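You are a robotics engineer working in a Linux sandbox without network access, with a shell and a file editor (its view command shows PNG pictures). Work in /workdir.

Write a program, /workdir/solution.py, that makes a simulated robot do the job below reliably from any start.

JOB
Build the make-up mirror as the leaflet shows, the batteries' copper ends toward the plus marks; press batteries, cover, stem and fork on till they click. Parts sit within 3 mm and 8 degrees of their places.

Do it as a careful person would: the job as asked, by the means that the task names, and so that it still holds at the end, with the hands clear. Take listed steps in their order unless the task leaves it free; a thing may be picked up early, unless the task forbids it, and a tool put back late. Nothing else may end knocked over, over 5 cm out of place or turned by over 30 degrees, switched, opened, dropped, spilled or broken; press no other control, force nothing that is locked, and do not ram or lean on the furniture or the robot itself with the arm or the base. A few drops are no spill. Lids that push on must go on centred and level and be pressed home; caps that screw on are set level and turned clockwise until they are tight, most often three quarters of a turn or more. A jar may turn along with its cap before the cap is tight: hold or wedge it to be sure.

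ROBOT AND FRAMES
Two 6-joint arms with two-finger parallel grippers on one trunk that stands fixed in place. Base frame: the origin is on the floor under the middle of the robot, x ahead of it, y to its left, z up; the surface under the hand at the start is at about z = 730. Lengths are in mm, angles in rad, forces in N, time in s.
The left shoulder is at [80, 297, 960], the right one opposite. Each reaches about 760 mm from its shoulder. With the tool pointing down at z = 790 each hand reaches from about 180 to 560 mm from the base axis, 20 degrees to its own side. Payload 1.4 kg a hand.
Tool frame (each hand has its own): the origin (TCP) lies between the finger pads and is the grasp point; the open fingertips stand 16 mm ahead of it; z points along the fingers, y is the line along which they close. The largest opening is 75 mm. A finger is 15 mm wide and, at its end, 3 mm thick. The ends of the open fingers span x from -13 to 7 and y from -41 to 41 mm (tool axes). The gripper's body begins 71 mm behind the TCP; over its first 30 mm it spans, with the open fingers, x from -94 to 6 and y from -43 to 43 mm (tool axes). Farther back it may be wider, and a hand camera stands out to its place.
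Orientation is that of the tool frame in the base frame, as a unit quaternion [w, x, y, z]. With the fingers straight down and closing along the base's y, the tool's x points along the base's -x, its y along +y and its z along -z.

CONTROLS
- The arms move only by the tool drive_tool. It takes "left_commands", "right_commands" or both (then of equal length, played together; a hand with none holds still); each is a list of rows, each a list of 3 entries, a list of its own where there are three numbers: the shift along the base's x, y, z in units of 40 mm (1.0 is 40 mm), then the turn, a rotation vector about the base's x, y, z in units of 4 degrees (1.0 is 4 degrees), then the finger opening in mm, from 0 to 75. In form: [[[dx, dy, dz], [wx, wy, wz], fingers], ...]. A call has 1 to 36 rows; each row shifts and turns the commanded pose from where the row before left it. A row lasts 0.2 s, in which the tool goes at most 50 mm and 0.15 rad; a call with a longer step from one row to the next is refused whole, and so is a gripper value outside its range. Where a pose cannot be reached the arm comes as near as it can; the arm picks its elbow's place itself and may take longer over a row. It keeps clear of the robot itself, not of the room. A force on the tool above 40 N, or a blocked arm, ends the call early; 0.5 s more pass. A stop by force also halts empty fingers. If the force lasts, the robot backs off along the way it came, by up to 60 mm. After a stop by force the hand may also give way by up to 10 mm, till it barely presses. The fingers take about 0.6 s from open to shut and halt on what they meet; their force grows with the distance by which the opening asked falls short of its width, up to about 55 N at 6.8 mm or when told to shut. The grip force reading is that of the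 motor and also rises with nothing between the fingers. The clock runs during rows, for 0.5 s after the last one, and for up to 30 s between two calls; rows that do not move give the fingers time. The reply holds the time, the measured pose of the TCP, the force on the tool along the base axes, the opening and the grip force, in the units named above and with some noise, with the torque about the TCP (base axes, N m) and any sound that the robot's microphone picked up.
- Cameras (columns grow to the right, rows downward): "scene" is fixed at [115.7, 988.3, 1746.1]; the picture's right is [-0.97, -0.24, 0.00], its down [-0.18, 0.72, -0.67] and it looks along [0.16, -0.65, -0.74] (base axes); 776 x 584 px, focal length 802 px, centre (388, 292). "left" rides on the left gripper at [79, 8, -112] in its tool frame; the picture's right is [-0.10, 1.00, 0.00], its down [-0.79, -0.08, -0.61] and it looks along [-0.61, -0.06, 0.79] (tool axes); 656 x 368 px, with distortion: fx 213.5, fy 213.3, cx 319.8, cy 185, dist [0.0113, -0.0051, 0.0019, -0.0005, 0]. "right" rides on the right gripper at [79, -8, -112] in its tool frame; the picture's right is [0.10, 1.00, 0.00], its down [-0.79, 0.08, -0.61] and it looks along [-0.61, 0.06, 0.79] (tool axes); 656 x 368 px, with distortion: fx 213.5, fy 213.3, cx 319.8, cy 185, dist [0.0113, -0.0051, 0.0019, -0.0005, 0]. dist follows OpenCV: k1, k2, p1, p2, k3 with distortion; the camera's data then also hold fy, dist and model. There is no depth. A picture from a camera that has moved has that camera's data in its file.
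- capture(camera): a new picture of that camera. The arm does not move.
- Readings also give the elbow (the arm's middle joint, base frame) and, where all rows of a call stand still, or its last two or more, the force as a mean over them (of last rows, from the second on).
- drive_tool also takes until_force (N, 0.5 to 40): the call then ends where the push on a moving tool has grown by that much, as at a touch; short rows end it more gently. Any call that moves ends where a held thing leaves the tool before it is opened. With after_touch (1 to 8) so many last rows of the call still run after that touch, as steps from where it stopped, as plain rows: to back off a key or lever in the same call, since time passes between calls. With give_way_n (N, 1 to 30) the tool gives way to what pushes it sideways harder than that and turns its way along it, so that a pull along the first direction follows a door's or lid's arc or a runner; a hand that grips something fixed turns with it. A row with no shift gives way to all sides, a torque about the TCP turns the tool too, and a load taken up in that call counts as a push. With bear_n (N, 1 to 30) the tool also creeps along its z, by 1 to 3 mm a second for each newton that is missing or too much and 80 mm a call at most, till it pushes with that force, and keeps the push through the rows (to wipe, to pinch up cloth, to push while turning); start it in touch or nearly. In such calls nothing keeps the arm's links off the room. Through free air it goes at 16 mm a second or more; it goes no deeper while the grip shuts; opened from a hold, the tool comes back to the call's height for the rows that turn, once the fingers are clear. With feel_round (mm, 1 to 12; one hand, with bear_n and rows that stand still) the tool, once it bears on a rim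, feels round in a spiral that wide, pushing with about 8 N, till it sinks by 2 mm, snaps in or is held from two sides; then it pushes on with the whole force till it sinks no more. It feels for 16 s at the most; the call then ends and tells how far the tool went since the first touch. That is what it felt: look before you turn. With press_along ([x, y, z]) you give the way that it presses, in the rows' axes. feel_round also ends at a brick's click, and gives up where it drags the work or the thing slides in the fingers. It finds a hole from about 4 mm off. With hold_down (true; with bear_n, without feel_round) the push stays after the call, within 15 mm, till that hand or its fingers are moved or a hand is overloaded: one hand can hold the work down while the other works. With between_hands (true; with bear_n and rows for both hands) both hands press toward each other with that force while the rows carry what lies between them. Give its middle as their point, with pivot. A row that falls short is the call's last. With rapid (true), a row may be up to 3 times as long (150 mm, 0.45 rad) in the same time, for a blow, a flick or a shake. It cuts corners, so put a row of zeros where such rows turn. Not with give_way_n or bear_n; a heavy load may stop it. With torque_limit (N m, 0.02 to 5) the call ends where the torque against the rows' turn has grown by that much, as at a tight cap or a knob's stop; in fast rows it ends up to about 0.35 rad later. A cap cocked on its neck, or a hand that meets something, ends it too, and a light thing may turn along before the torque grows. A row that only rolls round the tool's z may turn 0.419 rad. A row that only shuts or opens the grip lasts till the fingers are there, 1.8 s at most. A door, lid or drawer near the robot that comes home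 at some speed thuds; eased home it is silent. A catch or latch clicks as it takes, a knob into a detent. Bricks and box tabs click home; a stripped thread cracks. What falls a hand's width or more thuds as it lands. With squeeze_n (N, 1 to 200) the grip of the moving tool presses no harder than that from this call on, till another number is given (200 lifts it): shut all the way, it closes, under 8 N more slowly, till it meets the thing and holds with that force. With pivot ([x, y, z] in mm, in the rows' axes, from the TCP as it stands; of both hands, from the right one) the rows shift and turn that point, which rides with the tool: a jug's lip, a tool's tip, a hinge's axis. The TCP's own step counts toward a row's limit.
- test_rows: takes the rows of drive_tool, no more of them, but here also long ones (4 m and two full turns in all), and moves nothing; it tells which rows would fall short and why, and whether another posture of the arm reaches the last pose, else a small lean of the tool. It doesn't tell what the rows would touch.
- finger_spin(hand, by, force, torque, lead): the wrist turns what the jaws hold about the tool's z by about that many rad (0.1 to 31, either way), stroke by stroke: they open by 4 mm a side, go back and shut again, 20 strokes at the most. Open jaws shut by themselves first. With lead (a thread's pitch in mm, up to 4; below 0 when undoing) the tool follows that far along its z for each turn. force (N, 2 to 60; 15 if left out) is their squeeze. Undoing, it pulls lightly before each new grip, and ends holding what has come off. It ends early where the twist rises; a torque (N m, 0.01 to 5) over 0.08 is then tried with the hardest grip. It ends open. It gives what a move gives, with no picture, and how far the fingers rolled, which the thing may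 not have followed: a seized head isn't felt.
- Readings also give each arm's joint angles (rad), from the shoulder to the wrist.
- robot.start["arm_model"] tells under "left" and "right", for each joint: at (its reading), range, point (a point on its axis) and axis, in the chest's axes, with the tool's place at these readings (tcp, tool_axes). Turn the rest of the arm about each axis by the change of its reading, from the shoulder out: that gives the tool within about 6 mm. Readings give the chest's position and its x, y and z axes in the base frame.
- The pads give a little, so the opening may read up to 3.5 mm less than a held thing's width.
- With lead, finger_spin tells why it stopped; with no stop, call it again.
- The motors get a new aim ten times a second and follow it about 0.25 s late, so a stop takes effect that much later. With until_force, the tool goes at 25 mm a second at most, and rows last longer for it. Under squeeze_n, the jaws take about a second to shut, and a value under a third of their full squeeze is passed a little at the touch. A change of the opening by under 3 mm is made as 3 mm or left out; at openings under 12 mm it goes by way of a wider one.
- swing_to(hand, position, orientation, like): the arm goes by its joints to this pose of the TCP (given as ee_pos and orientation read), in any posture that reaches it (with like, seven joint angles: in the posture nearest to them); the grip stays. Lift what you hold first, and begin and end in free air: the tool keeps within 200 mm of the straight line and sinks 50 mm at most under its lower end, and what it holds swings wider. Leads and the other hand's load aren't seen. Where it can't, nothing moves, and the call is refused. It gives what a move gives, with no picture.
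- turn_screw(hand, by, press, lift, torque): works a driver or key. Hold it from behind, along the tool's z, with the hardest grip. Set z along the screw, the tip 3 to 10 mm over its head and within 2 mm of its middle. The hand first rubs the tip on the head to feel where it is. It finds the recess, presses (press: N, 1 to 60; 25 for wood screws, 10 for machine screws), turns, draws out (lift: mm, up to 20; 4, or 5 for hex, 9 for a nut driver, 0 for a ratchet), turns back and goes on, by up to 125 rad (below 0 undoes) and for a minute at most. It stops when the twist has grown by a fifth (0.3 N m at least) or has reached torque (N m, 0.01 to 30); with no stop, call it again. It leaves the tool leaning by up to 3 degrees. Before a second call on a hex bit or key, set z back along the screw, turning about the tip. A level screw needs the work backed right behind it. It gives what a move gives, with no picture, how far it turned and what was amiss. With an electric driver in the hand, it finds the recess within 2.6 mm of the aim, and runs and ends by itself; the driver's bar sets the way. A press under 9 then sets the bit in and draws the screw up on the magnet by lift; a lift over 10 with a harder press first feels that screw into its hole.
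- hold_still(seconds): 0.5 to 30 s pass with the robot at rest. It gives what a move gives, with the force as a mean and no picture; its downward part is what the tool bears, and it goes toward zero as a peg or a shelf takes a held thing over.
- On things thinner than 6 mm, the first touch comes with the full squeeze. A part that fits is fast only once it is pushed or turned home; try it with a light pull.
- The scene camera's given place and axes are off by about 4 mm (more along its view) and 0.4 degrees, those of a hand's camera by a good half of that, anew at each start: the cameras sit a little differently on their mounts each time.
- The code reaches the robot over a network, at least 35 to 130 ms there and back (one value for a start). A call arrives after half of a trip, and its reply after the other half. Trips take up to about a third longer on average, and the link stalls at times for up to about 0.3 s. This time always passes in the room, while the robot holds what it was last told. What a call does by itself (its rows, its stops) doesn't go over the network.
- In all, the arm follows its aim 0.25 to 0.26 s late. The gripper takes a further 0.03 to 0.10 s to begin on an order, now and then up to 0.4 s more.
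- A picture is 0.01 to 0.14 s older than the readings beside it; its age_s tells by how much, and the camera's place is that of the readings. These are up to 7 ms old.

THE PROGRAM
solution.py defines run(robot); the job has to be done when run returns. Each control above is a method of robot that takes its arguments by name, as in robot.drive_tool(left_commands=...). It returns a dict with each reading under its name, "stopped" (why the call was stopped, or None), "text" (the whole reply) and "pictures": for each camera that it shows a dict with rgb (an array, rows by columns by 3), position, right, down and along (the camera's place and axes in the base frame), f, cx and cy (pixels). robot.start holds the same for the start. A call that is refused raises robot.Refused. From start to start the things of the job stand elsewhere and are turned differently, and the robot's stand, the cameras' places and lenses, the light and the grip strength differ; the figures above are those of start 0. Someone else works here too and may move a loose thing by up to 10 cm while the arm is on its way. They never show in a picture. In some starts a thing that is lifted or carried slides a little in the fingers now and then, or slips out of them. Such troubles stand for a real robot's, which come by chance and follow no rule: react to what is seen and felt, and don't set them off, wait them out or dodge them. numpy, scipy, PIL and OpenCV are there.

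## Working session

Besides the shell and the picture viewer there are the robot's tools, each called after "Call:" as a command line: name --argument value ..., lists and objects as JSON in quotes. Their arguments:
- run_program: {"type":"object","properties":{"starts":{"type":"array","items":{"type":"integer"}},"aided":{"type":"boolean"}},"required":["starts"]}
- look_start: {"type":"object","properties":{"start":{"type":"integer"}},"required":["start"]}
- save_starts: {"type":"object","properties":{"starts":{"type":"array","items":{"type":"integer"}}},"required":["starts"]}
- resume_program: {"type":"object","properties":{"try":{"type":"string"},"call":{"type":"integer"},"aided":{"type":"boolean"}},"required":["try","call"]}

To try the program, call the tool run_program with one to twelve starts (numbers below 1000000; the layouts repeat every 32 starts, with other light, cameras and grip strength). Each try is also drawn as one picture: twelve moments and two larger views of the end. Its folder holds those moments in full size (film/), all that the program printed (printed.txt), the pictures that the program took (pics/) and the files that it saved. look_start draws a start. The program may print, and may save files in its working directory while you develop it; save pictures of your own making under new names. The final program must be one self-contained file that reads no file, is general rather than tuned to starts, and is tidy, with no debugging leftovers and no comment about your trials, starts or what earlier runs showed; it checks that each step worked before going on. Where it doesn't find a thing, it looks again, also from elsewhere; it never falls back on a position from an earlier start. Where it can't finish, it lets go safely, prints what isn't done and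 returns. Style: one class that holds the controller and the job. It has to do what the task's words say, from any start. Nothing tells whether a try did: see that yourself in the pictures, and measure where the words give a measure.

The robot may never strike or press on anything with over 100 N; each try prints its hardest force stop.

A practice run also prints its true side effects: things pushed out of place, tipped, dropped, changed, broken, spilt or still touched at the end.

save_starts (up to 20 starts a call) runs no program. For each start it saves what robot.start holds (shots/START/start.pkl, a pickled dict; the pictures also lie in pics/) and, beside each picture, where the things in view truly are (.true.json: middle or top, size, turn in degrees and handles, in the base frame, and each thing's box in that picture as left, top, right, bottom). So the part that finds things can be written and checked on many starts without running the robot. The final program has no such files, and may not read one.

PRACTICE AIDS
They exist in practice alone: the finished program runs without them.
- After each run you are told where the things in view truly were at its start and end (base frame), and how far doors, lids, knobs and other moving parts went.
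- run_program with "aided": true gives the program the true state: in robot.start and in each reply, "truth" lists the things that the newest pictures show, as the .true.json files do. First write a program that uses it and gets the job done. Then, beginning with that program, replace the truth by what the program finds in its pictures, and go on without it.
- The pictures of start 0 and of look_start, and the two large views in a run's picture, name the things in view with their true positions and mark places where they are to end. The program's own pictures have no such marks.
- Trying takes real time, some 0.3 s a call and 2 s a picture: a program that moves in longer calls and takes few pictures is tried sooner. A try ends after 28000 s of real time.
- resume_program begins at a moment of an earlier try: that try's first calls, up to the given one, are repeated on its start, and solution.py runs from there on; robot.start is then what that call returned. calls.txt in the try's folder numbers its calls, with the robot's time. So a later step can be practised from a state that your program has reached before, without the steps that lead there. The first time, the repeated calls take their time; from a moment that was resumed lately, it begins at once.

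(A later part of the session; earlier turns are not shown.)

```bash
cd /workdir && cat src/d_motion.py
```

```text
# What is learnt about the robot and the room as the job goes on, as one vector with its covariance: for each arm the
# error of its foot, of its joints' zeros and of its camera's mount, and a stray error of the joints that fades as they
# move; then how far the board, the base and each part lie from where they were first put down in the model.
FOOT, ZERO, MOUNT, STRAY = ({h: slice(24 * i + 6 * k, 24 * i + 6 * k + 6) for i, h in enumerate(HANDS)} for k in range(4))
PLACE = {name: slice(48 + 6 * i, 54 + 6 * i) for i, name in enumerate(('board', 'base', *PARTS))}
STRAY_SPREAD = np.array([0.08, 0.06, 0.06, 0.11, 0.1, 0.1]) * DEG
ARM_GUESS = np.r_[0, 0, 0, 0, -0.9 * DEG, 0, 0, 0.3 * DEG, np.zeros(16)]
ARM_ROOT = np.diag(np.r_[3, 4, 2, np.array([0.25, 0.4, 0.1, 2.2, 0.4, 0.5, 2.8, 1.6, 2.8]) * DEG, 1.7, 1.7, 2.2, [0.2 * DEG] * 3, STRAY_SPREAD])
ARM_ROOT[[0, 2, 5, 6], [9, 9, 6, 5]] = 9.5, -1.8, -2.2 * DEG, 0.5 * DEG

# What keeps each arm from its orders, beside friction, is learnt apart: a standing error of each joint and the weight in the hand.
TRAIL_SPREAD = np.r_[np.array([0.06, 0.2, 0.15, 0.12, 0.1, 0.06]) * DEG, 0]
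TRAIL_NOISE = np.array([0.2, 0.24, 0.3, 0.28, 0.16, 0.18]) * DEG
NUDGES = np.transpose(grid(*[np.array([0, -0.4, 0.4, -0.75, 0.75, -1.2, 1.2]) * DEG] * 6))


def spread(place, angle):
    """A spread for each of a pose's six values, from mm and degrees; each may be one number or three."""
    return np.r_[place + np.zeros(3), angle * np.full(3, DEG)]


# How far a part may slide in the fingers, in the tool's axes, and how far a thing may be shoved and still be followed.
SLIDE = spread((4, 0.3, 4), (1, 10, 1))
SHOVE = {'board': spread((7, 7, 0), (0, 0, 1.5)), 'base': spread((7, 7, 0), (0, 0, 10)), 'part': spread((7, 7, 2), (4, 4, 10))}

# How far even a good fit in one picture may be off.
BLUR = {'board': spread(0.4, 0.08), 'base': spread((0.15, 0.15, 0.3), 0.1)}


class Failure(Exception):
    """A step did not work out."""


class MirrorBuilder:
    """The controller and the job."""

    def __init__(self, robot):
        self.robot = robot
        self.reply = robot.start
        self.random = np.random.default_rng(0)
        self.state = np.r_[ARM_GUESS, ARM_GUESS, np.zeros(6 * len(PLACE))]
        self.doubt = np.zeros((len(self.state),) * 2)
        self.doubt[:24, :24] = self.doubt[24:48, 24:48] = ARM_ROOT @ ARM_ROOT.T
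        self.commanded = {h: self.read_pose(h) for h in HANDS}
        self.order = {h: backward(h, self.commanded[h]) for h in HANDS}
        self.trail = {h: np.zeros(7) for h in HANDS}
        self.trail_doubt = {h: np.diag(TRAIL_SPREAD ** 2) for h in HANDS}
        self.last_seen_at = {h: self.motors(h) for h in HANDS}
        self.opening = {h: 75.0 for h in HANDS}
        self.grips = {kind: grips(kind) for kind in ALIKE}
        self.things = {}
        self.lost, self.done, self.adrift = set(), set(), set()
        self.hold, self.taken_at, self.taken_from, self.failed_holds = None, None, None, []
        self.heard_click, self.finishing_tries = False, 0
        self.board_was, self.draws = None, 0
        self.seat_of = {'first battery': ('base', shift(-64, 13, 33)), 'second battery': ('base', shift(-64, -13, 33)),
                        'cover': ('base', shift(-64, 0, 22)), 'dish': ('base', shift(64, 0, 22)), 'stem': ('base', shift(z=22)),
                        'fork': ('stem', shift(z=84)), 'mirror': ('fork', shift(z=88))}
        self.put('stand', 'stand', np.eye(4))
        self.mount = {}
        for h in HANDS:
            picture = robot.capture(camera=h)['pictures'][h]
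            axes = Rotation.from_matrix(np.array([picture[k] for k in ('right', 'down', 'along')]).T)
            self.mount[h] = inverse(self.commanded[h]) @ pose(axes.as_matrix(), picture['position'])

    # ------------------------------------------------------------ where the arms are

    def read_pose(self, hand):
        w, x, y, z = self.reply[hand + '_orientation']
        return pose(Rotation.from_quat([x, y, z, w]).as_matrix(), self.reply[hand + '_ee_pos'])

    def motors(self, hand):
        """The joint readings, refined by the reading of the tool's place, which has more digits."""
        q = joints_from_reading(hand, self.reply[hand + '_joint angles'])
        at = forward(hand, q)[:3, 3]
        J = jacobian(hand, q, at)[:3]
        return q + J.T @ np.linalg.solve(J @ J.T + 2e4 * np.eye(3), self.reply[hand + '_ee_pos'] - at)

    def gap(self, hand):
        return self.reply[hand + '_finger_gap']

    def bent(self, hand):
        """The motors' angles with what the joints give beyond them."""
        q = self.motors(hand)
        return q - flex(STIFFNESS * (self.order[hand] - q) - burden(hand, q))

    def misreading(self, hand, bent, state=None):
        """How far the joints truly stand beyond such readings."""
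        state = self.state if state is None else state
        return warp(hand, bent, state[..., FOOT[hand]]) + state[..., ZERO[hand]] + state[..., STRAY[hand]]

    def posture(self, hand, bent=None, state=None):
        """The true angles of the joints: now, or for other readings and states."""
        bent = self.bent(hand) if bent is None else bent
        return bent + self.misreading(hand, bent, state)

    def reading(self, hand, q, rounds=8):
        """What the joints read in the true postures q."""
        bent = q
        for _ in range(rounds):
            bent = q - self.misreading(hand, within_range(bent))
        return bent

    def leeway(self, hand, q):
        """How far the nearest joint is from its limit, in truth or as read; negative beyond it."""
        room = leeway(q)
        near = (room > -0.1) & (room < 0.3)
        if near.any():
            room[near] = np.minimum(room[near], leeway(self.reading(hand, q[near], 2)))
        return room

    def tool(self, hand):
        return forward(hand, self.posture(hand))

    def eye(self, hand, state=None):
        """The camera's pose in the tool's frame."""
        return self.mount[hand] @ twist((self.state if state is None else state)[..., MOUNT[hand]])

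    # ------------------------------------------------------------ where the things are

    def put(self, name, kind, T, doubt=None, anchor=None, frame=None):
        """Starts afresh on a thing's pose, with a doubt as for looseness. It rides on its anchor, a hand or a thing."""
        self.things[name] = Record(kind=kind, anchor=anchor, home=inverse(self.where(anchor)) @ T)
        if name in PLACE:
            at = PLACE[name]
            self.state[at] = self.doubt[at, :] = self.doubt[:, at] = 0
            self.loosen(name, doubt, frame)

    def looseness(self, name, doubt, frame=None):
        """The covariance of a thing's moving by about so much along and about the axes of a frame, or the room's at its middle."""
        T = self.where(name)
        frame = shift(*middle_of(self.things[name].kind, T)) if frame is None else frame
        root = untwist(inverse(T) @ frame @ twist(np.diag(doubt) * 1e-3) @ inverse(frame) @ T).T * 1e3
        return root @ root.T

    def loosen(self, name, doubt, frame=None):
        self.doubt[PLACE[name], PLACE[name]] += self.looseness(name, doubt, frame)

    def reckon_moved(self, name, R):
        """Takes a thing to be turned, or shifted a little, by R in its own frame from how it was known."""
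        at, axes = PLACE[name], np.kron(np.eye(2), R[:3, :3])
        self.things[name].home = self.things[name].home @ R
        self.state[at], self.doubt[at] = self.state[at] @ axes, axes.T @ self.doubt[at]
        self.doubt[:, at] = self.doubt[:, at] @ axes

    def where(self, name, state=None, bents=None):
        """The pose in the room of a thing or of a hand's tool: as known now, or for other states and readings."""
        state = self.state if state is None else state
        if name is None:
            return np.eye(4)
        if name in HANDS:
            return forward(name, self.posture(name, bents and bents[name], state))
        return self.where(self.things[name].anchor, state, bents) @ self.on_anchor(name, state)

    def on_anchor(self, name, state=None):
        home = self.things[name].home
        return home @ twist((self.state if state is None else state)[..., PLACE[name]]) if name in PLACE else home

    def held(self, hand):
        """The name of what the hand holds, or None."""
        return next((name for name, thing in self.things.items() if thing.anchor == hand), None)

    def in_hand(self, name):
        return name in map(self.held, HANDS)

    def known(self, name):
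        """Whether a thing's place is known, and that of all it rides on."""
        return name not in self.things or name not in self.lost and self.known(self.things[name].anchor)

    def scenery(self, *but):
        """The shapes and poses of the things that are not in a hand, by name."""
        return {name: (SHAPES[t.kind], self.where(name)) for name, t in self.things.items() if t.anchor not in HANDS and name not in but}

    def floor(self, *but):
        """The relief of all things whose place is known."""
        return relief([thing for name, thing in self.scenery(*but).items() if self.known(name)])

    # ------------------------------------------------------------ keeping clear

    def load(self, hand):
        """The balls that ride on the tool: the hand's own, and points on what it holds."""
        name = self.held(hand)
        if name is None:
            return hand_balls(hand, self.opening[hand])
        return np.vstack([hand_balls(hand, self.gap(hand)), surface_balls(self.things[name].kind, self.on_anchor(name))])

    def clearance(self, hand, q, on_tool=None, scenery=None, alone=False, cap=35.0, give=0.0):
        """For each posture, how far the arm is from the table and the board (lowered by give), from the things,
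        from its own shoulder and, unless alone, from the other arm."""
        on_tool = self.load(hand) if on_tool is None else on_tool
        centres, radii = arm_balls(hand, q, on_tool)
        least = np.minimum((centres[..., 2] - radii).min(-1) - TABLE + give, cap)
        for name, (shape, T) in (self.scenery() if scenery is None else scenery).items():
            T = shift(z=-give) @ T if name == 'board' else T
            corners = carry(T, shape.corners)
            near = ((centres > corners.min(0) - cap - radii[:, None]) & (centres < corners.max(0) + cap + radii[:, None])).all(-1)
            i, j = np.nonzero(near & (np.arange(len(radii)) > 0))
            local = carry(inverse(T), centres[i, j])
            near = np.maximum(local - shape.high, shape.low - local).max(1) - radii[j] < least[i]
            i, j, local = i[near], j[near], local[near]
            for k in range(0, len(i), 20000):
                np.minimum.at(least, i[k:k + 20000], distance(shape, local[k:k + 20000]) - radii[j[k:k + 20000]])
        close = fenced(centres, radii) < least + 25
        if close.any():
            least[close] = np.minimum(least[close], fenced(*arm_balls(hand, self.reading(hand, q[close], 1), on_tool)))
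        few = np.flatnonzero((radii > 12) | (np.arange(len(radii)) % 7 == 0))
        low, outer = few[few < len(ARM_BALLS[1])], few[few >= len(ARM_BALLS[1]) + len(ARM_BALLS[2])]
        apart = norm(centres[:, low, None] - centres[:, None, outer]) - radii[low, None] - radii[outer]
        least = np.minimum(least, np.where(apart < 0, apart, cap).min((1, 2)))
        if not alone:
            other = other_hand(hand)
            theirs, their_radii = arm_balls(other, self.posture(other), self.load(other))
            for k in np.flatnonzero((their_radii > 12) | (np.arange(len(theirs)) % 7 == 0)):
                least = np.minimum(least, (norm(centres[:, few] - theirs[k]) - radii[few]).min(-1) - their_radii[k] - 25)
        return least

    def between(self, hand, a, b, step=35.0):
        """Postures from a (left out) to b, such that the tool goes at most about so far from one to the next."""
        T = forward(hand, a + np.linspace(0, 1, 13)[:, None] * (b - a))
        d = untwist(inverse(T[:-1]) @ T[1:])
        count = int(np.ceil(max(norm(d[:, :3]).max(), norm(d[:, 3:]).max() * 320, 0.01) * 12 / step))
        return a + np.linspace(0, 1, count + 1)[1:, None] * (b - a)

    def route(self, hand, goal, tries=50):
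        """Postures by way of which the arm gets to the goal with room to spare, or None. Ways are grown from both ends."""
        on_tool, scenery, margin = self.load(hand), self.scenery(), 28.0
        ends = np.array([self.posture(hand), goal])
        room, tips = self.clearance(hand, ends), forward(hand, ends)[:, :3, 3]

        def roomy(q):
            away = norm(forward(hand, q)[:, None, :3, 3] - tips)
            return self.clearance(hand, q, on_tool, scenery) >= np.minimum(margin, (room - 2 + margin / 140 * away).min(1))

        def free(a, b):
            path = self.between(hand, a, b, 20)
            return roomy(path[::-4]).all() and roomy(path).all()

        def shortened(way):
            k = next(k for k in range(len(way) - 1, 0, -1) if k == 1 or free(way[0], way[k]))
            return [way[k]] + (shortened(way[k:]) if k < len(way) - 1 else [])

        if room[1] < 0 or self.leeway(hand, ends)[1] < -0.12:
            return None
        if free(*ends):
            return [goal]
        trees = [[ends[0]]], [[ends[1]]]
        for attempt in range(tries):
            side = attempt % 2
            way = trees[side][self.random.integers(len(trees[side]))]
            T, by = forward(hand, way[-1]), self.random.uniform(0, 1, (3, 40))
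            vias = np.vstack([backward(hand, shift(z=120 * by[0]) @ T @ shift(z=-80 * by[1])),
                              way[-1] + by[0, :, None] * (HIGH - way[-1]) * (0, 1, 1, 0, 0, 0) + 0.4 * by[2, :, None] * self.random.normal(size=(40, 6))])
            vias = np.clip(vias, LOWEST, HIGHEST)
            merit = self.clearance(hand, vias, on_tool, scenery, cap=90.0) - 15 * (norm(vias - way[-1]) + norm(vias - ends[1 - side]))
            via = next((v for v in vias[np.argsort(-merit)[:48:6]] if free(way[-1], v)), None)
            if via is not None:
                trees[side].append(way + [via])
                for other in sorted(trees[1 - side], key=lambda w: -forward(hand, w[-1])[2, 3] + 50 * norm(w[-1] - via))[:4]:
                    if free(via, other[-1]):
                        return shortened((way + [via] + other[::-1])[::1 - 2 * side])
            if attempt > 8:
                margin = max(8.0, margin - 0.8)
        return None

    # ------------------------------------------------------------ moving

    def send(self, hand, orders, opening=None, rest=1, **options):
        """Sends these angles to the motors, one set a row, and on the way a new opening; tells whether all rows ran."""
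        if hand in self.adrift:
            self.take_over(hand)
        rows = []
        for k, goal in enumerate(list(orders) + [None] * rest):
            if opening is not None and k >= len(orders) // 3:
                self.opening[hand] = float(np.clip(opening, 0, 75))
            goal = self.order[hand] if goal is None else within_range(goal)
            for q in self.between(hand, self.order[hand], goal, 45):
                T, last = forward(hand, q), self.commanded[hand]
                turned = Rotation.from_matrix(T[:3, :3] @ last[:3, :3].T).as_rotvec()
                rows.append([((T[:3, 3] - last[:3, 3]) / 40).tolist(), (turned / (4 * DEG)).tolist(), self.opening[hand]])
                self.order[hand], self.commanded[hand] = q, T
        for k in range(0, len(rows), 36):
            self.reply = self.robot.drive_tool(**{hand + '_commands': rows[k:k + 36]}, **options)
            self.heard_click |= 'snap' in self.reply['text']
            if self.reply['stopped'] or 'short by' in self.reply['text']:
                for each in HANDS if self.reply['stopped'] else [hand]:
                    self.adrift.add(each)
                    self.take_over(each)
                if self.held(hand):
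                    self.check_grip(self.held(hand))
                return False
        return True

    def take_over(self, hand):
        """After rows that did not run as told, makes the pose that the tool has now its commanded one."""
        self.commanded[hand], self.order[hand] = self.read_pose(hand), backward(hand, self.read_pose(hand))
        with suppress(self.robot.Refused):
            self.reply = self.robot.swing_to(hand=hand, position=self.reply[hand + '_ee_pos'], orientation=self.reply[hand + '_orientation'],
                                             like=self.reply[hand + '_joint angles'])
            self.adrift.discard(hand)

    def leaning(self, hand, q, point):
        """How far the motors have to be told beyond the posture q for the point to push down with one newton."""
        return -jacobian(hand, q, point)[2] / STIFFNESS

    def trailing(self, hand, q):
        """The matrix that turns what is learnt of an arm into how far its joints stay behind their orders in the posture q."""
        name = self.held(hand)
        load = middle_of(self.things[name].kind, forward(hand, q) @ self.on_anchor(name)) if name else None
        return np.c_[np.eye(6), -self.leaning(hand, q, load) if name else np.zeros(6)]

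    def order_for(self, hand, q, heading):
        """What the motors have to be told for the joints to come to rest at q, each from the side that its heading gives."""
        torques = burden(hand, q)
        lag = (FRICTION + LOAD_FRICTION * np.abs(torques)) * heading + self.trailing(hand, q) @ self.trail[hand]
        return self.reading(hand, q) + flex(STIFFNESS * lag - torques) + lag

    def follow(self, hand, path, opening=None, free=False, **options):
        """Follows the postures of a path. If it runs slowly through free air, it teaches how the joints trail."""
        start = turned = last = self.posture(hand)
        heading, orders = np.zeros(6), []
        for q in path:
            moves = np.abs(q - last) > 0.15 * DEG
            turned = np.where(moves & (np.sign(q - last) != heading), last, turned)
            heading, last = np.where(moves, np.sign(q - last), heading), np.where(moves, q, last)
            orders.append(self.order_for(hand, np.where(heading, q, start), heading))
        if not self.send(hand, orders, opening, **options):
            raise Failure('the %s arm was held up' % hand)
        now, doubt = self.posture(hand), self.trail_doubt[hand]
        doubt += np.diag(np.square(TRAIL_SPREAD)) * min(0.01 + 0.3 * norm(now - start), 0.3)
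        ran = free & ((now - turned) * heading > 0.25 * DEG) & ((last - turned) * heading > 0.5 * DEG)
        H, error = self.trailing(hand, now)[ran], (path[-1] - now)[ran]
        cover = H @ doubt @ H.T + np.diag(TRAIL_NOISE[ran] ** 2)
        gain, limit = doubt @ H.T @ np.linalg.inv(cover), 2.5 * np.sqrt(np.diag(cover))
        self.trail[hand] += gain @ np.clip(error, -limit, limit)
        doubt -= gain @ H @ doubt

    def line(self, hand, start, goal, step):
        """The postures on the tool's straight way from one pose (left out) to another."""
        d = untwist(inverse(start) @ goal)
        count = int(max(norm(d[:3]), 200 * norm(d[3:])) / step) + 1
        return backward(hand, start @ twist(np.linspace(0, 1, count + 1)[1:, None] * d))

    def glide(self, hand, T, step=5.0, free=True, **options):
        self.follow(hand, self.line(hand, self.tool(hand), T, step), free=free, **options)

    def trim(self, hand, goal, frame, within):
        """Corrects the tool's pose until the origin of a frame in the room, carried along from the goal, is within so much
        along its axes. A joint that moves at all jumps, so only those are moved that are worth their scatter."""
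        for _ in range(4):
            q, now = self.posture(hand), self.tool(hand) @ inverse(goal) @ frame
            error = untwist(inverse(now) @ frame) / spread(within, 2)
            if norm(error[:3]) < 1:
                break
            J = np.kron(np.eye(2), frame[:3, :3].T) @ jacobian(hand, q, now[:3, 3]) / spread(within, 2)[:, None]
            costs = norm(NUDGES @ J.T - error) ** 2 + (NUDGES != 0) @ (norm(J.T) * TRAIL_NOISE) ** 2
            self.follow(hand, [q + 1.15 * NUDGES[np.argmin(costs)]])

    def reach(self, hand, goal, opening=None, tries=50):
        """Moves an arm to a posture if there is a free way; tells whether there was."""
        way = self.route(hand, goal, tries)
        if way:
            stops = [self.posture(hand)] + way
            path = np.vstack(stops[:1] + [self.between(hand, a, b, 18 if self.held(hand) else 35) for a, b in zip(stops, way)])
            self.follow(hand, np.vstack([path[1:-1], self.between(hand, path[-2], goal, 12)]), opening)
        return bool(way)

    def travel(self, hand, goal, opening=None):
        """Moves an arm to a posture, with the other taken out of its way if need be."""
        if not self.reach(hand, goal, opening, 12):
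            self.park(other_hand(hand))
            if not self.reach(hand, goal, opening):
                raise Failure('no free way for the %s arm' % hand)

    def park(self, hand):
        """Takes an arm out of the other's way."""
        goal = HIGH + (0.75 if hand == 'left' else -0.75, 0, 0, 0, 0, 0)
        if np.abs(self.posture(hand) - goal).max() > 0.1:
            self.reach(hand, goal)
```

```bash
cd /workdir && cat src/e_look.py src/h_job.py
```

```text
    # ------------------------------------------------------------ looking

    def outlook(self, hand, **picture):
        """A view from where the hand is now."""
        view = Record(hand=hand, bents={h: self.bent(h) for h in HANDS}, gaps={h: self.gap(h) for h in HANDS}, scores={}, **picture)
        self.aim(view)
        return view

    def snap(self, hand):
        return self.outlook(hand, **develop(self.robot.capture(camera=hand)['pictures'][hand]))

    def camera(self, view, state):
        return self.where(view.hand, state, view.bents) @ self.eye(view.hand, state)

    def aim(self, *views):
        """Works out where views were taken from and what stood in their way."""
        for view in views:
            view.camera = self.camera(view, self.state)
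            view.screens = [(h, finger_shape(view.gaps[h]), self.where(h, None, view.bents), 2.0) for h in HANDS]
            view.screens += [(name, SHAPES[t.kind], self.where(name, None, view.bents), 1.0 if t.anchor in HANDS else -0.5)
                             for name, t in self.things.items() if t.kind in SCREENING and self.known(name)]
            other = other_hand(view.hand)
            centres, radii = arm_balls(other, self.posture(other, view.bents[other]), hand_balls(other, 0))
            view.balls = np.c_[centres, radii][radii > 10]

    def learn(self, view, name):
        """Fits a thing in a view and corrects all that is known by it. Tells whether it is there; None if it is hidden."""
        kind, anchor = self.things[name].kind, self.things[name].anchor
        states = self.state + np.vstack([np.zeros(len(self.state)), 1e-4 * np.eye(len(self.state))])
        M = inverse(self.camera(view, states)) @ self.where(name, states, view.bents)
        H = untwist(inverse(M[0]) @ M[1:]).T / 1e-4
        own = H[:, PLACE[name]]
        cover = H @ self.doubt @ H.T + np.diag(BLUR.get(name, spread(0.2, 0.25)) ** 2)
        terms = [(view, name, SHAPES[kind], M[0], np.eye(4))]
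        fit, upset = register(terms, cover, self.random), np.zeros((6, 6))
        if fit.support < 25:
            return None
        if fit.score < 1.35 * LEAST_SCORE[kind]:
            wider = register(terms, 4 * cover, self.random)
            fit = wider if wider.merit > fit.merit + 2 else fit
        gained = 0
        if name not in self.done and (name != 'board' or fit.score < 1.35 * LEAST_SCORE[kind]):
            moved = self.looseness(name, SLIDE, self.tool(anchor)) if anchor in HANDS else self.looseness(name, SHOVE.get(name, SHOVE['part']))
            wider = register(terms, cover + own @ moved @ own.T, self.random)
            gained = wider.merit - fit.merit
            fit, upset = (wider, moved) if wider.merit > fit.merit + (3 if name in PARTS else 7) else (fit, upset)
        view.scores[name] = fit.score, fit.support, np.any(upset), gained
        if fit.score < LEAST_SCORE[kind]:
            return False
        cover += own @ upset @ own.T
        self.doubt[PLACE[name], PLACE[name]] += upset
        gain = self.doubt @ H.T @ np.linalg.inv(cover)
        self.state += gain @ untwist(fit.pose)
        self.doubt -= gain @ (cover - np.linalg.inv(np.linalg.inv(cover) + 0.5 * fit.information)) @ gain.T
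        self.doubt = (self.doubt + self.doubt.T) / 2
        if kind in ROUND and name not in self.done:
            self.reckon_moved(name, roll_shown(view, kind, M[0] @ fit.pose))
        self.aim(view)
        return True

    def absorb(self, view, *names):
        """Learns from the board, the base and the named parts in a view that was taken after the arms had moved on."""
        for hand in HANDS:
            at, moved = STRAY[hand], norm(view.bents[hand] - self.last_seen_at[hand])
            if moved > 0.002:
                kept = 0.92 * np.exp(-moved / 0.6)
                self.last_seen_at[hand] = view.bents[hand]
                self.state[at] *= kept
                self.doubt[at, :] *= kept
                self.doubt[:, at] *= kept
                self.doubt[at, at] += (1 - kept ** 2) * np.diag(STRAY_SPREAD ** 2)
        self.aim(view)
        view.shows = {name: self.learn(view, name) for name in dict.fromkeys(('board', 'base', *names))
                      if name in self.things and self.known(name)}

    def look(self, hand, *names):
        view = self.snap(hand)
        self.absorb(view, *names)
        return view

    def viewpoints(self, hand, target, near, far, lowest=40 * DEG, highest=90 * DEG, wide=0.4, count=6000):
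        """Random postures in which the camera has the target in the part of its picture that the fingers leave free."""
        draw = self.random.uniform
        toward = turn(2, draw(0, 2 * PI, count)) @ turn(1, PI / 2 + np.arcsin(draw(np.sin(lowest), np.sin(highest), count)))
        cameras = shift(*target) @ toward @ turn(2, draw(0, 2 * PI, count)) @ shift(z=-draw(near, far, count))
        cameras = cameras @ turn(0, -draw(0.15, 0.45, count)) @ turn(1, draw(-wide, wide, count))
        q = backward(hand, cameras @ inverse(self.eye(hand)))
        ok = self.leeway(hand, q) > 0.05
        return q[ok], cameras[ok]

    def first_free(self, hand, q, cost, margin=30.0, **options):
        """The cheapest of the postures that has room around it, or None."""
        order = np.argsort(cost)
        for k in range(0, min(len(order), 600), 60):
            chunk = order[k:k + 60]
            free = chunk[self.clearance(hand, q[chunk], **options) >= margin]
            if len(free):
                return q[free[0]]
        return None

    def watch(self, hand, name, points, near, far, lowest, highest, unlike=()):
        """Brings a camera to where it shows the points of a thing, from another side than the given eyes; tells whether it could."""
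        target = points.mean(0)
        q, cameras = self.viewpoints(hand, target, near, far, lowest, highest, 0.65, 12000)
        rays = cameras[:, :3, 3] - target
        cost = 0.004 * norm(rays) + 0.15 * norm(q - self.posture(hand))
        for eye in unlike:
            cost += 1.5 * (unit(rays) @ unit(eye - target)) ** 2
        order = np.argsort(cost + self.random.exponential(0.5, len(cost)))[:900]
        order = order[self.clearance(hand, q[order]) >= 25][:60]
        view = self.outlook(hand)
        view.screens = [screen for screen in view.screens if screen[0] != hand]
        for k in order:
            view.camera = cameras[k]
            local = carry(inverse(view.camera), points)
            framed = (np.abs(local[:, :2] / local[:, 2:] + (0, 0.2)) < (1.3, 0.62)).all(1)
            cost[k] += 3 * (1 - (framed & unscreened(view, local, name)).mean())
        return any(self.reach(hand, q[k], None if self.held(hand) else 0, tries)
                   for k, tries in zip(order[np.argsort(cost[order])], (12, 12, 50, 50)))

    # ------------------------------------------------------------ the survey

    def survey(self):
        """Finds the board, learns the errors of both arms from views of it, and returns those views."""
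        self.put('parts', 'unseen parts', np.eye(4))
        self.put('leaflet', 'unseen leaflet', np.eye(4))
        views = []
        for hand, side in zip(HANDS, (1, -1)):
            self.park(other_hand(hand))
            self.travel(hand, backward(hand, shift(310, 120 * side, 960) @ turn(1, PI)), opening=0)
            views.append(self.snap(hand))
        self.put('board', 'board', find_board(views), spread((25, 25, 0), (0, 0, 6)))
        for view in views:
            self.absorb(view)
        board = self.where('board')
        self.put('base', 'base', board @ shift(0, 20), spread((1.5, 1.5, 0), (0, 0, 0.5)), 'board')
        self.put('fittings', 'fittings', board, anchor='board')
        self.put('rack', 'rack', board @ RACK, anchor='board')
        self.put('mirror', 'mirror', board @ RACKED, spread(1, 1.5), 'board')
        return views + self.sweep()

    def sweep(self):
        """Views of the whole board, each hand's from postures as unlike as may be."""
        views = []
        for hand, side in zip(HANDS[::-1], (1, -1)):
            self.park(other_hand(hand))
            taken = [self.posture(hand)]
            for along in (0, 110, 220, 290, 220, 110, 0):
                target = carry(self.where('board'), np.array([[along * side, 0, 0]]))[0]
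                q, _ = self.viewpoints(hand, target, 280, 380, 48 * DEG)
                novelty = norm((q[:, None] - np.array(taken)) * (1, 1, 1, 1, 1, 0.6)).min(1)
                goal = self.first_free(hand, q, -np.minimum(novelty, 1.2) + 0.15 * norm(q - taken[-1]))
                if goal is not None and self.reach(hand, goal, None if self.held(hand) else 0, 12):
                    views.append(self.look(hand))
                    taken.append(goal)
        return views

    def peer(self, views):
        """The views, and some more of the stretches of the board that they show worst."""
        views = list(views)
        points = carry(self.where('board'), level(steps(-345, 345, 15), steps(-165, 195, 15)) + (0, 0, 10))
        worth = np.all([distance(shape, carry(inverse(T), points)) > 8 for shape, T in self.scenery('parts').values()], 0) * 1.0
        for _ in range(3):
            lack = worth * ramp(plan(views, points, [WHITE])[1], 1.5, 0.3)
            worst = cv2.blur(lack, (6, 6), borderType=cv2.BORDER_CONSTANT)
            if worst.max() < 0.2:
                break
            near = (norm(points - points.reshape(-1, 3)[worst.argmax()]) < 70) & (lack > 0.1)
            hand = self.nearer_hand(points[near].mean(0))
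            if self.watch(hand, None, points[near], 180, 380, 25 * DEG, 90 * DEG, [views[-1].camera[:3, 3]]):
                views.append(self.look(hand))
            worth[near] *= 0.7
        return views

    def spot(self, views, name, around=None, reach=0):
        """Seeks a part or the base in views and notes where it lies; tells whether it showed."""
        kind = PARTS.get(name, name)
        self.aim(*views)
        board = self.where('board')
        known = [board @ RACKED] * (name == 'mirror') + ([self.where(name)] if name in self.things else [])
        floors = [relief([(SHAPES['board'], board)])]
        if name in self.things and name in PARTS:
            floors.append(cv2.erode(self.floor(name), np.ones((5, 5))))
        fits = [fit for heights in floors if views for fit in seek(views, board, heights, name, kind, self.random, around, reach, known)]
        best = max(fits, key=lambda fit: fit.merit, default=None)
        if best is None or best.score < 0.9 * LEAST_SCORE[kind]:
            return False
        self.put(name, kind, best.pose, spread((2.5, 2.5, 1.5), 3) * ((1, 1, 0, 0, 0, 1) if name == 'base' else 1), 'board')
        self.lost.discard(name)
        return True

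    def nearer_hand(self, point):
        """The hand that is best placed to look at a point; the other is taken out of its way."""
        near, far = sorted(HANDS, key=lambda h: norm(point - SHOULDER[h]) + 1000 * bool(self.held(h)))
        self.park(far)
        return near

    def inspect(self, name, *others):
        """Takes two close looks at a part from different sides; tells whether one of them showed it."""
        points, views = surface_balls(PARTS[name], self.where(name))[:, :3], []
        hand = self.nearer_hand(points.mean(0))
        for _ in range(2):
            if self.watch(hand, name, points[::1 + len(points) // 30], 160, 280, 20 * DEG, 70 * DEG, [v.camera[:3, 3] for v in views]):
                views.append(self.look(hand, *others, name))
        return any(view.shows[name] for view in views)

    def find(self, name, around=None):
        """Looks for a part or the base: near a point or where it was last, and then all over the board."""
        self.lost.add(name)
        if around is None and name in self.things:
            around = middle_of(self.things[name].kind, self.where(name))
        if around is not None:
            points, views = np.r_[around[:2], BOARD + 15] + np.vstack([circle(r, 0, 8) for r in (35, 90)]), []
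            hand = self.nearer_hand(around)
            for _ in range(3):
                if self.watch(hand, name, points, 270, 370, 45 * DEG, 90 * DEG, [v.camera[:3, 3] for v in views]):
                    views.append(self.look(hand))
            if self.spot(views, name, around, 135):
                return
        if not self.spot(self.peer(self.sweep()), name):
            raise Failure('the %s was not found' % name)

    def take_stock(self, views):
        """Finds the leaflet and the loose parts in the views."""
        self.board_was = self.where('board')
        self.aim(*views)
        self.put('leaflet', 'leaflet', find_leaflet(views, self.board_was, self.random))
        views = self.peer(views)
        for name in ('fork', 'stem', 'dish', 'cover', 'first battery', 'second battery'):
            if not self.spot(views, name):
                self.lost.add(name)
        del self.things['parts']

    # ------------------------------------------------------------ the job

    def back_off(self):
        """Takes each hand that is close to something away from it."""
        for hand in HANDS:
            if self.clearance(hand, self.posture(hand)[None], alone=True)[0] < 12:
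                away, T = steps(0, BACK, 15), self.tool(hand)
                with suppress(Failure):
                    self.withdraw(hand, shift(z=away) @ T if self.held(hand) else T @ shift(z=-away))

    def advance(self, name):
        """Takes the next step toward having a part in its seat."""
        in_hand = self.in_hand(name)
        if in_hand:
            self.check_grip(name)
        for lost in ('base', name):
            if lost in self.lost:
                return self.find(lost)
        if not in_hand and (self.heard_click or self.finishing_tries < 3 and self.sits_within(name, (4, 4, 8), 12)):
            return self.finish(name)
        move = self.plan_move(name)
        swing = 0 if in_hand else self.best_swing(name, move.cost)
        if swing:
            return self.draw_board(swing)
        if np.isinf(move.cost):
            if in_hand:
                self.put_back(name)
            raise self.lose(name, 'cannot be moved by either hand')
        if not in_hand:
            self.take(name, move)
        elif move.seated:
            self.seat(name, move.goal)
        else:
            self.set_down(name, move.goal)

    def install(self, name):
        """Gets a part into its seat, trying anew after each trouble."""
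        self.failed_holds, self.heard_click, self.finishing_tries, troubles = [], False, 0, []
        for _ in range(60):
            try:
                self.advance(name)
            except Failure as trouble:
                troubles.append(str(trouble))
                self.back_off()
            if name in self.done:
                return
            if len(troubles) > 11 or sum('not found' in trouble for trouble in troubles) > 2:
                break
        raise Failure('; '.join(dict.fromkeys(troubles)))

    def build(self):
        try:
            self.take_stock(self.survey())
            for name in PARTS:
                self.install(name)
            self.done.remove('dish')
            self.install('dish')
        except Exception as trouble:
            print('Giving up: %s.' % trouble)
        for hand in HANDS:
            with suppress(Failure, self.robot.Refused):
                if self.held(hand):
                    self.put_back(self.held(hand), for_good=True)
                self.park(hand)
        if PARTS.keys() - self.done:
            print('Not fitted: %s.' % ', '.join(name for name in PARTS if name not in self.done))
```

```bash
cd /workdir && cat src/c_vision.py
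```

```text
# ---------------------------------------------------------------- pictures
# A view holds a picture, its lens, the camera's pose in the room and, as screens, the shapes that block its sight.

def ramp(x, zero, one):
    return np.clip((x - zero) / (one - zero), 0, 1)


def material_maps(image):
    """How much each pixel looks like each material."""
    r, g, b = np.moveaxis(image, -1, 0)
    total = r + g + b
    warm, green = (r - b) / (total + 0.1), (g - (r + b) / 2) / (total + 0.1)
    yellow = cv2.GaussianBlur(np.log((g + 0.03) ** 2 / ((r + 0.03) * (b + 0.03))), (0, 0), 0.6)
    floor = (np.abs(warm) > 0.08) & (total > 0.8)
    if floor.sum() > 2000:
        light, yellow = total / np.percentile(total[floor], 60), yellow - np.median((yellow + 0.06 * (warm < 0))[floor])
    else:
        light, yellow = total / 2, yellow - 0.13
    blue = ramp(warm, -0.02, -0.09) * ramp(green, 0.08, 0.04)
    wood = ramp(warm, 0.07, 0.13) * ramp(green, -0.025, -0.005)
    maps = {BLUE: blue, PINK: (1 - blue) * (1 - wood) * ramp(total, 0.45, 0.9),
            WHITE: ramp(np.abs(warm - 0.012), 0.085, 0.045) * ramp(light, 0.4, 0.7) * ramp(green, 0.06, 0.03),
            BRASS: ramp(warm, 0.02, 0.08) * (0.25 + 0.75 * ramp(yellow, 0.03, 0.14)), GREEN: ramp(green, 0.05, 0.11) * ramp(warm, 0.1, 0.03),
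            COPPER: ramp(warm, 0.05, 0.15) * np.maximum(ramp(green, 0.005, -0.02), 0.6 * ramp(light, 0.8, 0.55))}
    return {material: m.astype(np.float32) for material, m in maps.items()}


def develop(picture):
    image = cv2.GaussianBlur(np.asarray(picture['rgb'], np.float32) / 255, (0, 0), 0.6)
    return dict(image=image, maps=material_maps(image), dist=picture['dist'],
                focal=np.array([picture['f'], picture['fy']]), centre=np.array([picture['cx'], picture['cy']]) - 0.5)


def project(view, points):
    """Pixels of points that are given in the camera's frame."""
    x, y = np.moveaxis(points[..., :2] / np.maximum(points[..., 2:], 1e-3), -1, 0)
    k1, k2, p1, p2, k3 = view.dist
    r = np.minimum(x * x + y * y, 4.0)
    gain = 1 + r * (k1 + r * (k2 + r * k3))
    bent = np.stack([x * gain + 2 * p1 * x * y + p2 * (r + 2 * x * x), y * gain + p1 * (r + 2 * y * y) + 2 * p2 * x * y], -1)
    return bent * view.focal + view.centre


def in_picture(view, points, border=3):
    pixels = project(view, points)
    return (points[..., 2] > 20) & ((pixels > border) & (pixels < np.array(view.image.shape[1::-1]) - 1 - border)).all(-1)


def sample(image, pixels):
    pixels = pixels.astype(np.float32)
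    return cv2.remap(image, pixels[..., 0], pixels[..., 1], cv2.INTER_LINEAR, borderMode=cv2.BORDER_REPLICATE)


def unscreened(view, points, but=None, more=0.0):
    """Which points, given in the camera's frame, no screen of the view hides; that named by but is left out."""
    centres = carry(inverse(view.camera), view.balls[:, :3])
    ahead = unit(points) @ centres.T
    along = np.clip(ahead, 0, norm(points)[:, None])
    free = (along * (along - 2 * ahead) + norm(centres) ** 2 > view.balls[:, 3] ** 2).all(1)
    for name, shape, T, grow in view.screens:
        if name != but and free.any():
            grow += more
            back = inverse(T) @ view.camera
            local = carry(back, points[free])
            ends = (np.array([shape.low - grow, shape.high + grow])[:, None] - local) / (back[:3, 3] - local + 1e-9)
            near = np.maximum(ends.min(0).max(1), 0) < np.minimum(ends.max(0).min(1), 1)
            free[np.flatnonzero(free)[near]] = ~screened(shape, local[near], back[:3, 3], grow)
    return free


def visible_bits(view, name, shape, M):
    """The bits of edge that show when the shape has the pose M in the camera's frame, about one for every two pixels."""
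    eye = inverse(M)[:3, 3]
    bits = shape.bits
    rays = unit(eye - bits[:, :3])
    a, b = (rays * bits[:, 6:9]).sum(1), (rays * bits[:, 9:12]).sum(1)
    bend = (bits[:, 6:9] * bits[:, 9:12]).sum(1)
    rim = a * b < 0
    i = np.flatnonzero(rim | (((bend < 0.85) | (bend > 0.99999)) & (a > 0) & (b > 0)))
    i = i[in_picture(view, carry(M, bits[i, :3]))]
    points = carry(M, bits[i, :3])
    pixels = project(view, points)
    along = (project(view, points + 0.1 * bits[i, 3:6] @ M[:3, :3].T) - pixels) * 10
    run = np.cumsum(np.minimum(norm(along) * bits[i, 13], 6))
    keep = np.flatnonzero(np.diff(run // 2, prepend=0) > 0)
    length = np.diff(run[keep], prepend=0)
    free = ~screened(shape, bits[i[keep], :3], eye, -0.25)
    free[free] = unscreened(view, points[keep[free]], name)
    keep, i = keep[free], i[keep[free]]
    across = unit(along[keep])[:, ::-1] * (1, -1)
    normal = unit(np.abs(b[i])[:, None] * bits[i, 6:9] + np.abs(a[i])[:, None] * bits[i, 9:12])
    outward = project(view, points[keep] + 0.1 * normal @ M[:3, :3].T) - pixels[keep]
    across *= np.where((across * outward).sum(1) < 0, -1, 1)[:, None]
    return Record(local=bits[i, :3], points=points[keep], pixels=pixels[keep], across=across, rim=rim[i],
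                  material=bits[i, 12].astype(int), length=length[free])


def edge_evidence(view, seen, offsets):
    """For each bit and each offset across it: the colour step there, and how well it fits the bit, from 0 to 1."""
    pitch = offsets[1] - offsets[0]
    near, far = max(1, round(1 / pitch)), max(1, round(2.5 / pitch))
    wide = offsets[0] + pitch * np.arange(-far, len(offsets) + far)
    pixels = seen.pixels[:, None] + wide[:, None] * seen.across[:, None]
    beside = seen.across[:, None, ::-1] * (1, -1)
    colours = sum(sample(view.image, pixels + k * beside) for k in (-1, 0, 1)) / 3

    def rise(profile, span):
        return profile[:, far + span:len(wide) - far + span] - profile[:, far - span:len(wide) - far - span]

    step = norm(rise(colours, near))
    strength = 1 - np.exp(-np.maximum(step - 0.02, 0) / 0.15)
    fit = 0.45 * strength
    for material, likeness in view.maps.items():
        mine = seen.rim & (seen.material == material)
        if mine.any():
            fit[mine] = strength[mine] * np.maximum(0.35 - 0.65 * rise(sample(likeness, pixels[mine]), far), 0)
    return step, fit


def gather(terms, D, reach, pitch):
    """Stacks the evidence of all terms about the pose D, with how each bit moves across itself as D is twisted."""
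    offsets = steps(-reach, reach, pitch)
    rows = []
    for view, name, shape, before, after in terms:
        seen = visible_bits(view, name, shape, before @ D @ after)
        if len(seen.local):
            pull = np.stack([((project(view, seen.points + 0.1 * axis) - seen.pixels) * seen.across).sum(1) * 10
                             for axis in (before @ D)[:3, :3].T], 1)
            rows.append((np.c_[pull, np.cross(carry(after, seen.local), pull)], np.minimum(seen.length, 3) / 3, seen.rim,
                         *edge_evidence(view, seen, offsets)))
    if not rows:
        return None
    J, weight, rim, step, fit = (np.concatenate(column) for column in zip(*rows))
    return Record(J=J, weight=weight, rim=rim, step=step, fit=fit, offsets=offsets)


def search(found, prior, gone, random):
    """The twist that best lays the bits on the evidence, found by breeding random tries."""
    pick = random.permutation(len(found.J))[:350]
    J, weight = found.J[pick], found.weight[pick] * min(1.0, 60 / found.weight[pick].sum())
    pitch, reach = found.offsets[1] - found.offsets[0], found.offsets[-1]
    moved = (J.T * weight) @ J / weight.sum()
    best = np.zeros((1, 6))
    for spread, brood, keep in ((0.4, 1200, 40), (0.2, 20, 30), (0.1, 20, 16), (0.05, 25, 8), (0.025, 30, 1)):
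        blur = max(0.4 * spread * reach / pitch, 0.6)
        table = cv2.GaussianBlur(cv2.dilate(found.fit[pick], np.ones((1, int(blur) * 2 + 1))), (0, 1), blur)
        table = np.pad(table, ((0, 0), (1, 1)), constant_values=table.mean()) * weight[:, None]
        root = np.linalg.cholesky(np.linalg.inv(3 * moved / (spread * reach) ** 2 + prior * (0.4 / spread)))
        tries = np.vstack([best, np.repeat(best, brood, 0) + random.normal(size=(len(best) * brood, 6)) @ root.T])
        columns = np.clip(np.rint((tries @ J.T + reach) / pitch).astype(int) + 1, 0, table.shape[1] - 1)
        score = table[np.arange(len(J)), columns].sum(1) - 0.5 * (((tries + gone) @ prior) * (tries + gone)).sum(1)
        best = tries[np.argsort(-score)[:keep]]
    return best[0]


def polish(found, prior, gone):
    """The twist that draws the bits onto their nearest fitting colour steps, and the information that these give.
    Blur makes a whole outline look a little too wide or too narrow, which is fitted as a seventh value."""
    a, b, c = found.step[:, :-2], found.step[:, 1:-1], found.step[:, 2:]
    peak = (b >= a) & (b > c)
    reach, pitch = found.offsets[-1], found.offsets[1] - found.offsets[0]
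    at = np.where(peak, found.offsets[1:-1] + pitch * 0.5 * (a - c) / np.minimum(a - 2 * b + c, -1e-6), 0)
    merit = peak * found.fit[:, 1:-1]
    choice = np.arange(len(at)), (merit * np.exp(-(at / reach) ** 2 * 1.5)).argmax(1)
    at, d, J, prior = at[choice], np.zeros(7), np.c_[found.J, found.rim], np.pad(prior, (0, 1))
    for scale in (reach / 2, reach / 4, 0.5, 0.5):
        weight = found.weight * merit[choice] / (1 + ((at - J @ d) / scale) ** 2)
        information = (J.T * weight) @ J + np.diag([0] * 6 + [0.3 ** -2])
        d = np.linalg.solve(information + prior, J.T @ (weight * at) - prior[:, :6] @ gone)
    hits = merit[choice] * np.exp(-0.5 * ((at - J @ d) / 0.7) ** 2)
    return d[:6], (information - np.outer(information[6], information[6]) / information[6, 6])[:6, :6], hits


def register(terms, spread, random):
    """Fits one pose D to the pictures, given that it lies about so far (6 values or a covariance) from none.

    A term (view, name, shape, before, after) says that the shape shows at before @ D @ after in the view's camera.
    The result's score is the mean fit of the outline, from 0 to 1, its support the count of bits that were seen,
    and its merit the evidence for it less what its unlikeliness costs."""
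    cover = np.diag(np.square(spread)) if np.ndim(spread) == 1 else spread
    prior, D = np.linalg.inv(cover), np.eye(4)
    nothing = Record(pose=D, score=0.0, support=0.0, merit=-99.0, information=np.zeros((6, 6)))
    found = gather(terms, D, 1, 1)
    if found is None:
        return nothing
    reach = np.clip(2.8 * np.sqrt(np.percentile(((found.J @ cover) * found.J).sum(1), 80)), 4, 60)
    while reach >= 4 and found is not None:
        D = D @ twist(search(gather(terms, D, round(reach), 1.0), prior, untwist(D), random))
        found, reach = gather(terms, D, 1, 1), reach / 3
    for reach in (3, 2, 2):
        found = gather(terms, D, reach, 0.5)
        if found is None:
            return nothing
        d, information, hits = polish(found, prior, untwist(D))
        D = D @ twist(d)
    evidence, support = hits @ found.weight, found.weight.sum()
    return Record(pose=D, score=evidence / (found.weight @ np.where(found.rim, 1, 0.45)), support=support, information=information,
                  merit=evidence * min(1, 60 / support) - 0.5 * untwist(D) @ prior @ untwist(D))


def roll_shown(view, kind, M):
    """The turn about its axis by which a nearly round part shows in a view to be rolled from the pose M, if it clearly is."""
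    part, rolls, merits = ROUND[kind], steps(-44, 44, 2) * DEG, []
    if kind == 'mirror' and abs(unit(M[:3, 3]) @ M[:3, 1]) < 0.25:
        return np.eye(4)
    for roll in rolls:
        seen, merit = visible_bits(view, kind, part.marks, M @ turn(part.axis, roll)), 0.0
        for sign in (1, -1) if len(seen.local) else ():
            merit += sign * edge_evidence(view, seen, steps(-1, 1, 0.5))[1].mean(1) @ np.minimum(seen.length, 4)
            seen.across = seen.across[:, ::-1] * (1, -1)
        merits.append(merit)
    roll, evidence = rolls[np.argmax(merits)], max(merits) - merits[len(rolls) // 2]
    return turn(part.axis, roll * (evidence > part.least + 4 * abs(roll)))


# ---------------------------------------------------------------- finding things

def relief(things):
    """A map of the heights of the table and of all that is low in the given shapes and poses, one pixel to the mm."""
    heights = np.full((2 * MAP, 2 * MAP), TABLE, np.float32)
    solids = [carry(T, s.corners) for shape, T in things for s in shape.solids]
    for corners in sorted(solids, key=lambda c: c[:, 2].max()):
        top = corners[:, 2].max()
        if top < BOARD + 50:
            cv2.fillConvexPoly(heights, cv2.convexHull(np.rint(corners[:, :2] + MAP).astype(np.int32)), top + (top > BOARD + 1))
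    return heights


def ground(heights, points):
    """The heights of a relief under the points."""
    pixels = np.clip(np.rint(points[..., :2] + MAP), 0, 2 * MAP - 1).astype(int)
    return heights[pixels[..., 1], pixels[..., 0]]


def settled(heights, kind, T):
    """The pose in which a thing comes to rest on a relief when it is let down from the pose T."""
    middle = middle_of(kind, T)
    for reach in (0.12, 0.12, 0.12, 0.12, 0.03):
        tilts = shift(*middle) @ twist(np.c_[np.zeros((81, 3)), np.transpose(grid(*[np.linspace(-reach, reach, 9)] * 2)), np.zeros(81)])
        tries = tilts @ shift(*-middle) @ T
        points = carry(tries, SHAPES[kind].bits[::2, :3])
        lifts = (ground(heights, points) - points[..., 2]).max(1)
        best = np.argmin(lifts + 2 * norm(untwist(tilts)[:, 3:]))
        T, middle = shift(z=lifts[best]) @ tries[best], middle + (0, 0, lifts[best])
    return T


def plan(views, points, materials, but=None):
    """For each material, how much the points (rows by columns) look like it on the whole; and how many views show them."""
    sums, count = np.zeros((len(materials),) + points.shape[:2], np.float32), np.zeros(points.shape[:2], np.float32)
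    for view in views:
        local = carry(inverse(view.camera), points)
        free = in_picture(view, local)
        free[free] = unscreened(view, local[free], but, 3.0)
        pixels, weight = project(view, local), free * np.minimum(1, (380 / norm(local)) ** 2)
        sums += weight * np.array([sample(view.maps[m], pixels) for m in materials])
        count += weight
    return sums / np.maximum(count, 0.3), count


def stamp(polygons, pitch, size, grow=0):
    """A picture of convex polygons, grown by so much, about its middle."""
    picture = np.zeros((8 * size + 4, 8 * size + 4), np.uint8)
    for corners in polygons:
        hull = cv2.convexHull(np.rint(corners[:, :2] * 4 / pitch + 4 * size + 1.5).astype(np.int32))
        cv2.fillConvexPoly(picture, hull, 1)
        cv2.polylines(picture, [hull], True, 1, 1 + round(8 * grow / pitch))
    return cv2.resize(picture.astype(np.float32), (2 * size + 1, 2 * size + 1), interpolation=cv2.INTER_AREA)


def likely_places(views, solids, period, frame, points, allowed, count, but=None, rim=(5, 15)):
    """Poses on the level of a frame, with their scores, at which the footprint of solids best fits the views' colours."""
    xs, ys, pitch = points[0, :, 0], points[:, 0, 1], points[0, 1, 0] - points[0, 0, 0]
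    materials = sorted({s.material for s in solids} & set(views[0].maps))
    likeness, seen = plan(views, carry(frame, points), materials, but)
    seen = np.minimum(seen / 0.3, 1)
    size, angles = int((max(norm(s.corners[:, :2]).max() for s in solids) + rim[1]) / pitch) + 1, np.arange(0, period, 6) * DEG
    scores = np.zeros((len(angles), len(ys), len(xs)))
    for k, angle in enumerate(angles):
        for material, layer in zip(materials, likeness):
            polygons = [carry(turn(2, angle), s.corners) for s in solids if s.material == material]
            inside, around = stamp(polygons, pitch, size), stamp(polygons, pitch, size, rim[1]) - stamp(polygons, pitch, size, rim[0])
            for sign, kernel in ((1, inside), (-1, around)):
                total, share = (cv2.filter2D(m, -1, kernel / kernel.sum(), borderType=cv2.BORDER_CONSTANT) for m in (layer, seen))
                scores[k] += sign * allowed * total / np.maximum(share, 0.6) / len(materials)
    places = []
    for _ in range(count):
        k, row, column = np.unravel_index(scores.argmax(), scores.shape)
        places.append((scores[k, row, column], frame @ shift(xs[column], ys[row]) @ turn(2, angles[k])))
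        apart = np.abs((angles - angles[k] + period * DEG / 2) % (period * DEG) - period * DEG / 2)
        scores[(apart < 45 * DEG)[:, None, None] & (np.hypot(xs[None] - xs[column], ys[:, None] - ys[row]) < 30)] = -1
    return places


def best_views(views, name, point, count):
    """Those of the views that show the point best, from different sides."""
    def shows(view):
        local = carry(inverse(view.camera), point[None])
        return in_picture(view, local, 12)[0] and unscreened(view, local, name)[0]

    left, chosen = [v for v in views if shows(v)], []
    while left and len(chosen) < count:
        rays, taken = ([v.camera[:3, 3] - point for v in group] for group in (left, chosen))
        alike = [max([unit(r) @ unit(t) for t in taken] + [0]) for r in rays]
        chosen.append(left.pop(np.argmin(norm(np.array(rays)) * (1 + np.array(alike) ** 8))))
    return chosen


def fit_thing(views, name, kind, T, spread, random):
    """Fits a thing that stands near the pose T; the spread is that of its middle, along and about the room's axes."""
    middle = shift(*middle_of(kind, T))
    fit = register([(v, name, SHAPES[kind], inverse(v.camera) @ middle, inverse(middle) @ T) for v in views], spread, random)
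    fit.pose = middle @ fit.pose @ inverse(middle) @ T
    return fit


def level(xs, ys):
    return np.stack(np.broadcast_arrays(xs[None], ys[:, None], 0.0), -1)


def seek(views, board, heights, name, kind, random, around=None, reach=0, known=(), count=4):
    """Fits of a thing that lies on a relief: at the known poses, and within reach of a point or else on and near the board."""
    if around is None:
        points = level(steps(-480, 480, 4), steps(TABLE_EDGE, 330, 4))
        allowed = norm(np.maximum(np.abs(points[..., :2]) - (330, 150), 0)) < 125
    else:
        x, y, _ = carry(inverse(board), around[None])[0]
        wide = reach + norm(SHAPES[kind].high - SHAPES[kind].low) / 2 + 15
        points = level(steps(x - wide, x + wide, 2.5), steps(max(y - wide, TABLE_EDGE), y + wide, 2.5))
        allowed = norm(points[..., :2] - (x, y)) < reach
    floor = cv2.GaussianBlur(ground(heights, carry(board, points)), (0, 0), 4) - BOARD
    places, fits = [], []
    for rest, period in RESTS[kind]:
        solids = placed(rest, SHAPES[kind]).solids
        height = max(solids, key=lambda s: np.ptp(s.corners, axis=0).prod()).corners[:, 2].mean()
        solids = [s for s in solids if s.corners[:, 2].min() < height < s.corners[:, 2].max()]
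        points[..., 2] = floor + height
        places += [(likeness, place @ rest) for likeness, place in likely_places(views, solids, period, board, points, allowed, count, name)]
    most = max(likeness for likeness, _ in places)
    places = [(likeness, settled(heights, kind, T)) for likeness, T in places if likeness > max(0.12, 0.6 * most)]
    for likeness, T in places + [(most, T) for T in known]:
        fits.append(fit_thing(best_views(views, name, middle_of(kind, T), 4), name, kind, T, np.r_[4, 4, 2.5, np.array([5, 5, 6]) * DEG], random))
        fits[-1].merit = fits[-1].score * min(1, fits[-1].support / 60) + 0.3 * likeness
    return fits


def find_board(views):
    points = level(steps(0, 900, 8), steps(-700, 700, 8))
    place = likely_places(views, SHAPES['board'].solids, 180, shift(z=BOARD), points, 1, 1, rim=(5, 50))[0][1]
    return place @ turn(2, PI if place[1, 0] > 0 else 0)


def find_leaflet(views, board, random):
    """The leaflet leans back from its lower edge, which shows as the near side of a white patch on the table."""
    points = level(steps(-450, 450, 5), steps(120, 420, 5)) + (0, 0, TABLE - BOARD)
    white = plan(views, carry(board, points), [WHITE], 'leaflet')[0][0]
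    sheet, before = [oblong(210, (-96, -76), 0)], [oblong(240, (-120, -98), 0), oblong((-240, -215), (-98, -76), 0), oblong((215, 240), (-98, -76), 0)]
    angles = steps(-36, 36, 1.5) * DEG
    kernels = [[stamp([carry(turn(2, a), p + (0, 96, 0)) for p in polygons], 5, 52) for polygons in (sheet, before)] for a in angles]
    scores = np.array([cv2.filter2D(white, -1, a / a.sum() - b / b.sum(), borderType=cv2.BORDER_CONSTANT) for a, b in kernels])
    k, row, column = np.unravel_index(scores.argmax(), scores.shape)
    T = board @ shift(*points[row, column]) @ turn(2, angles[k]) @ shift(0, 96)
    return fit_thing(best_views(views, 'leaflet', carry(T, np.array([[0, -60, 70]]))[0], 6), 'leaflet', 'leaflet', T,
                     np.r_[6, 10, 0.5, np.array([0.1, 0.1, 2]) * DEG], random).pose
```

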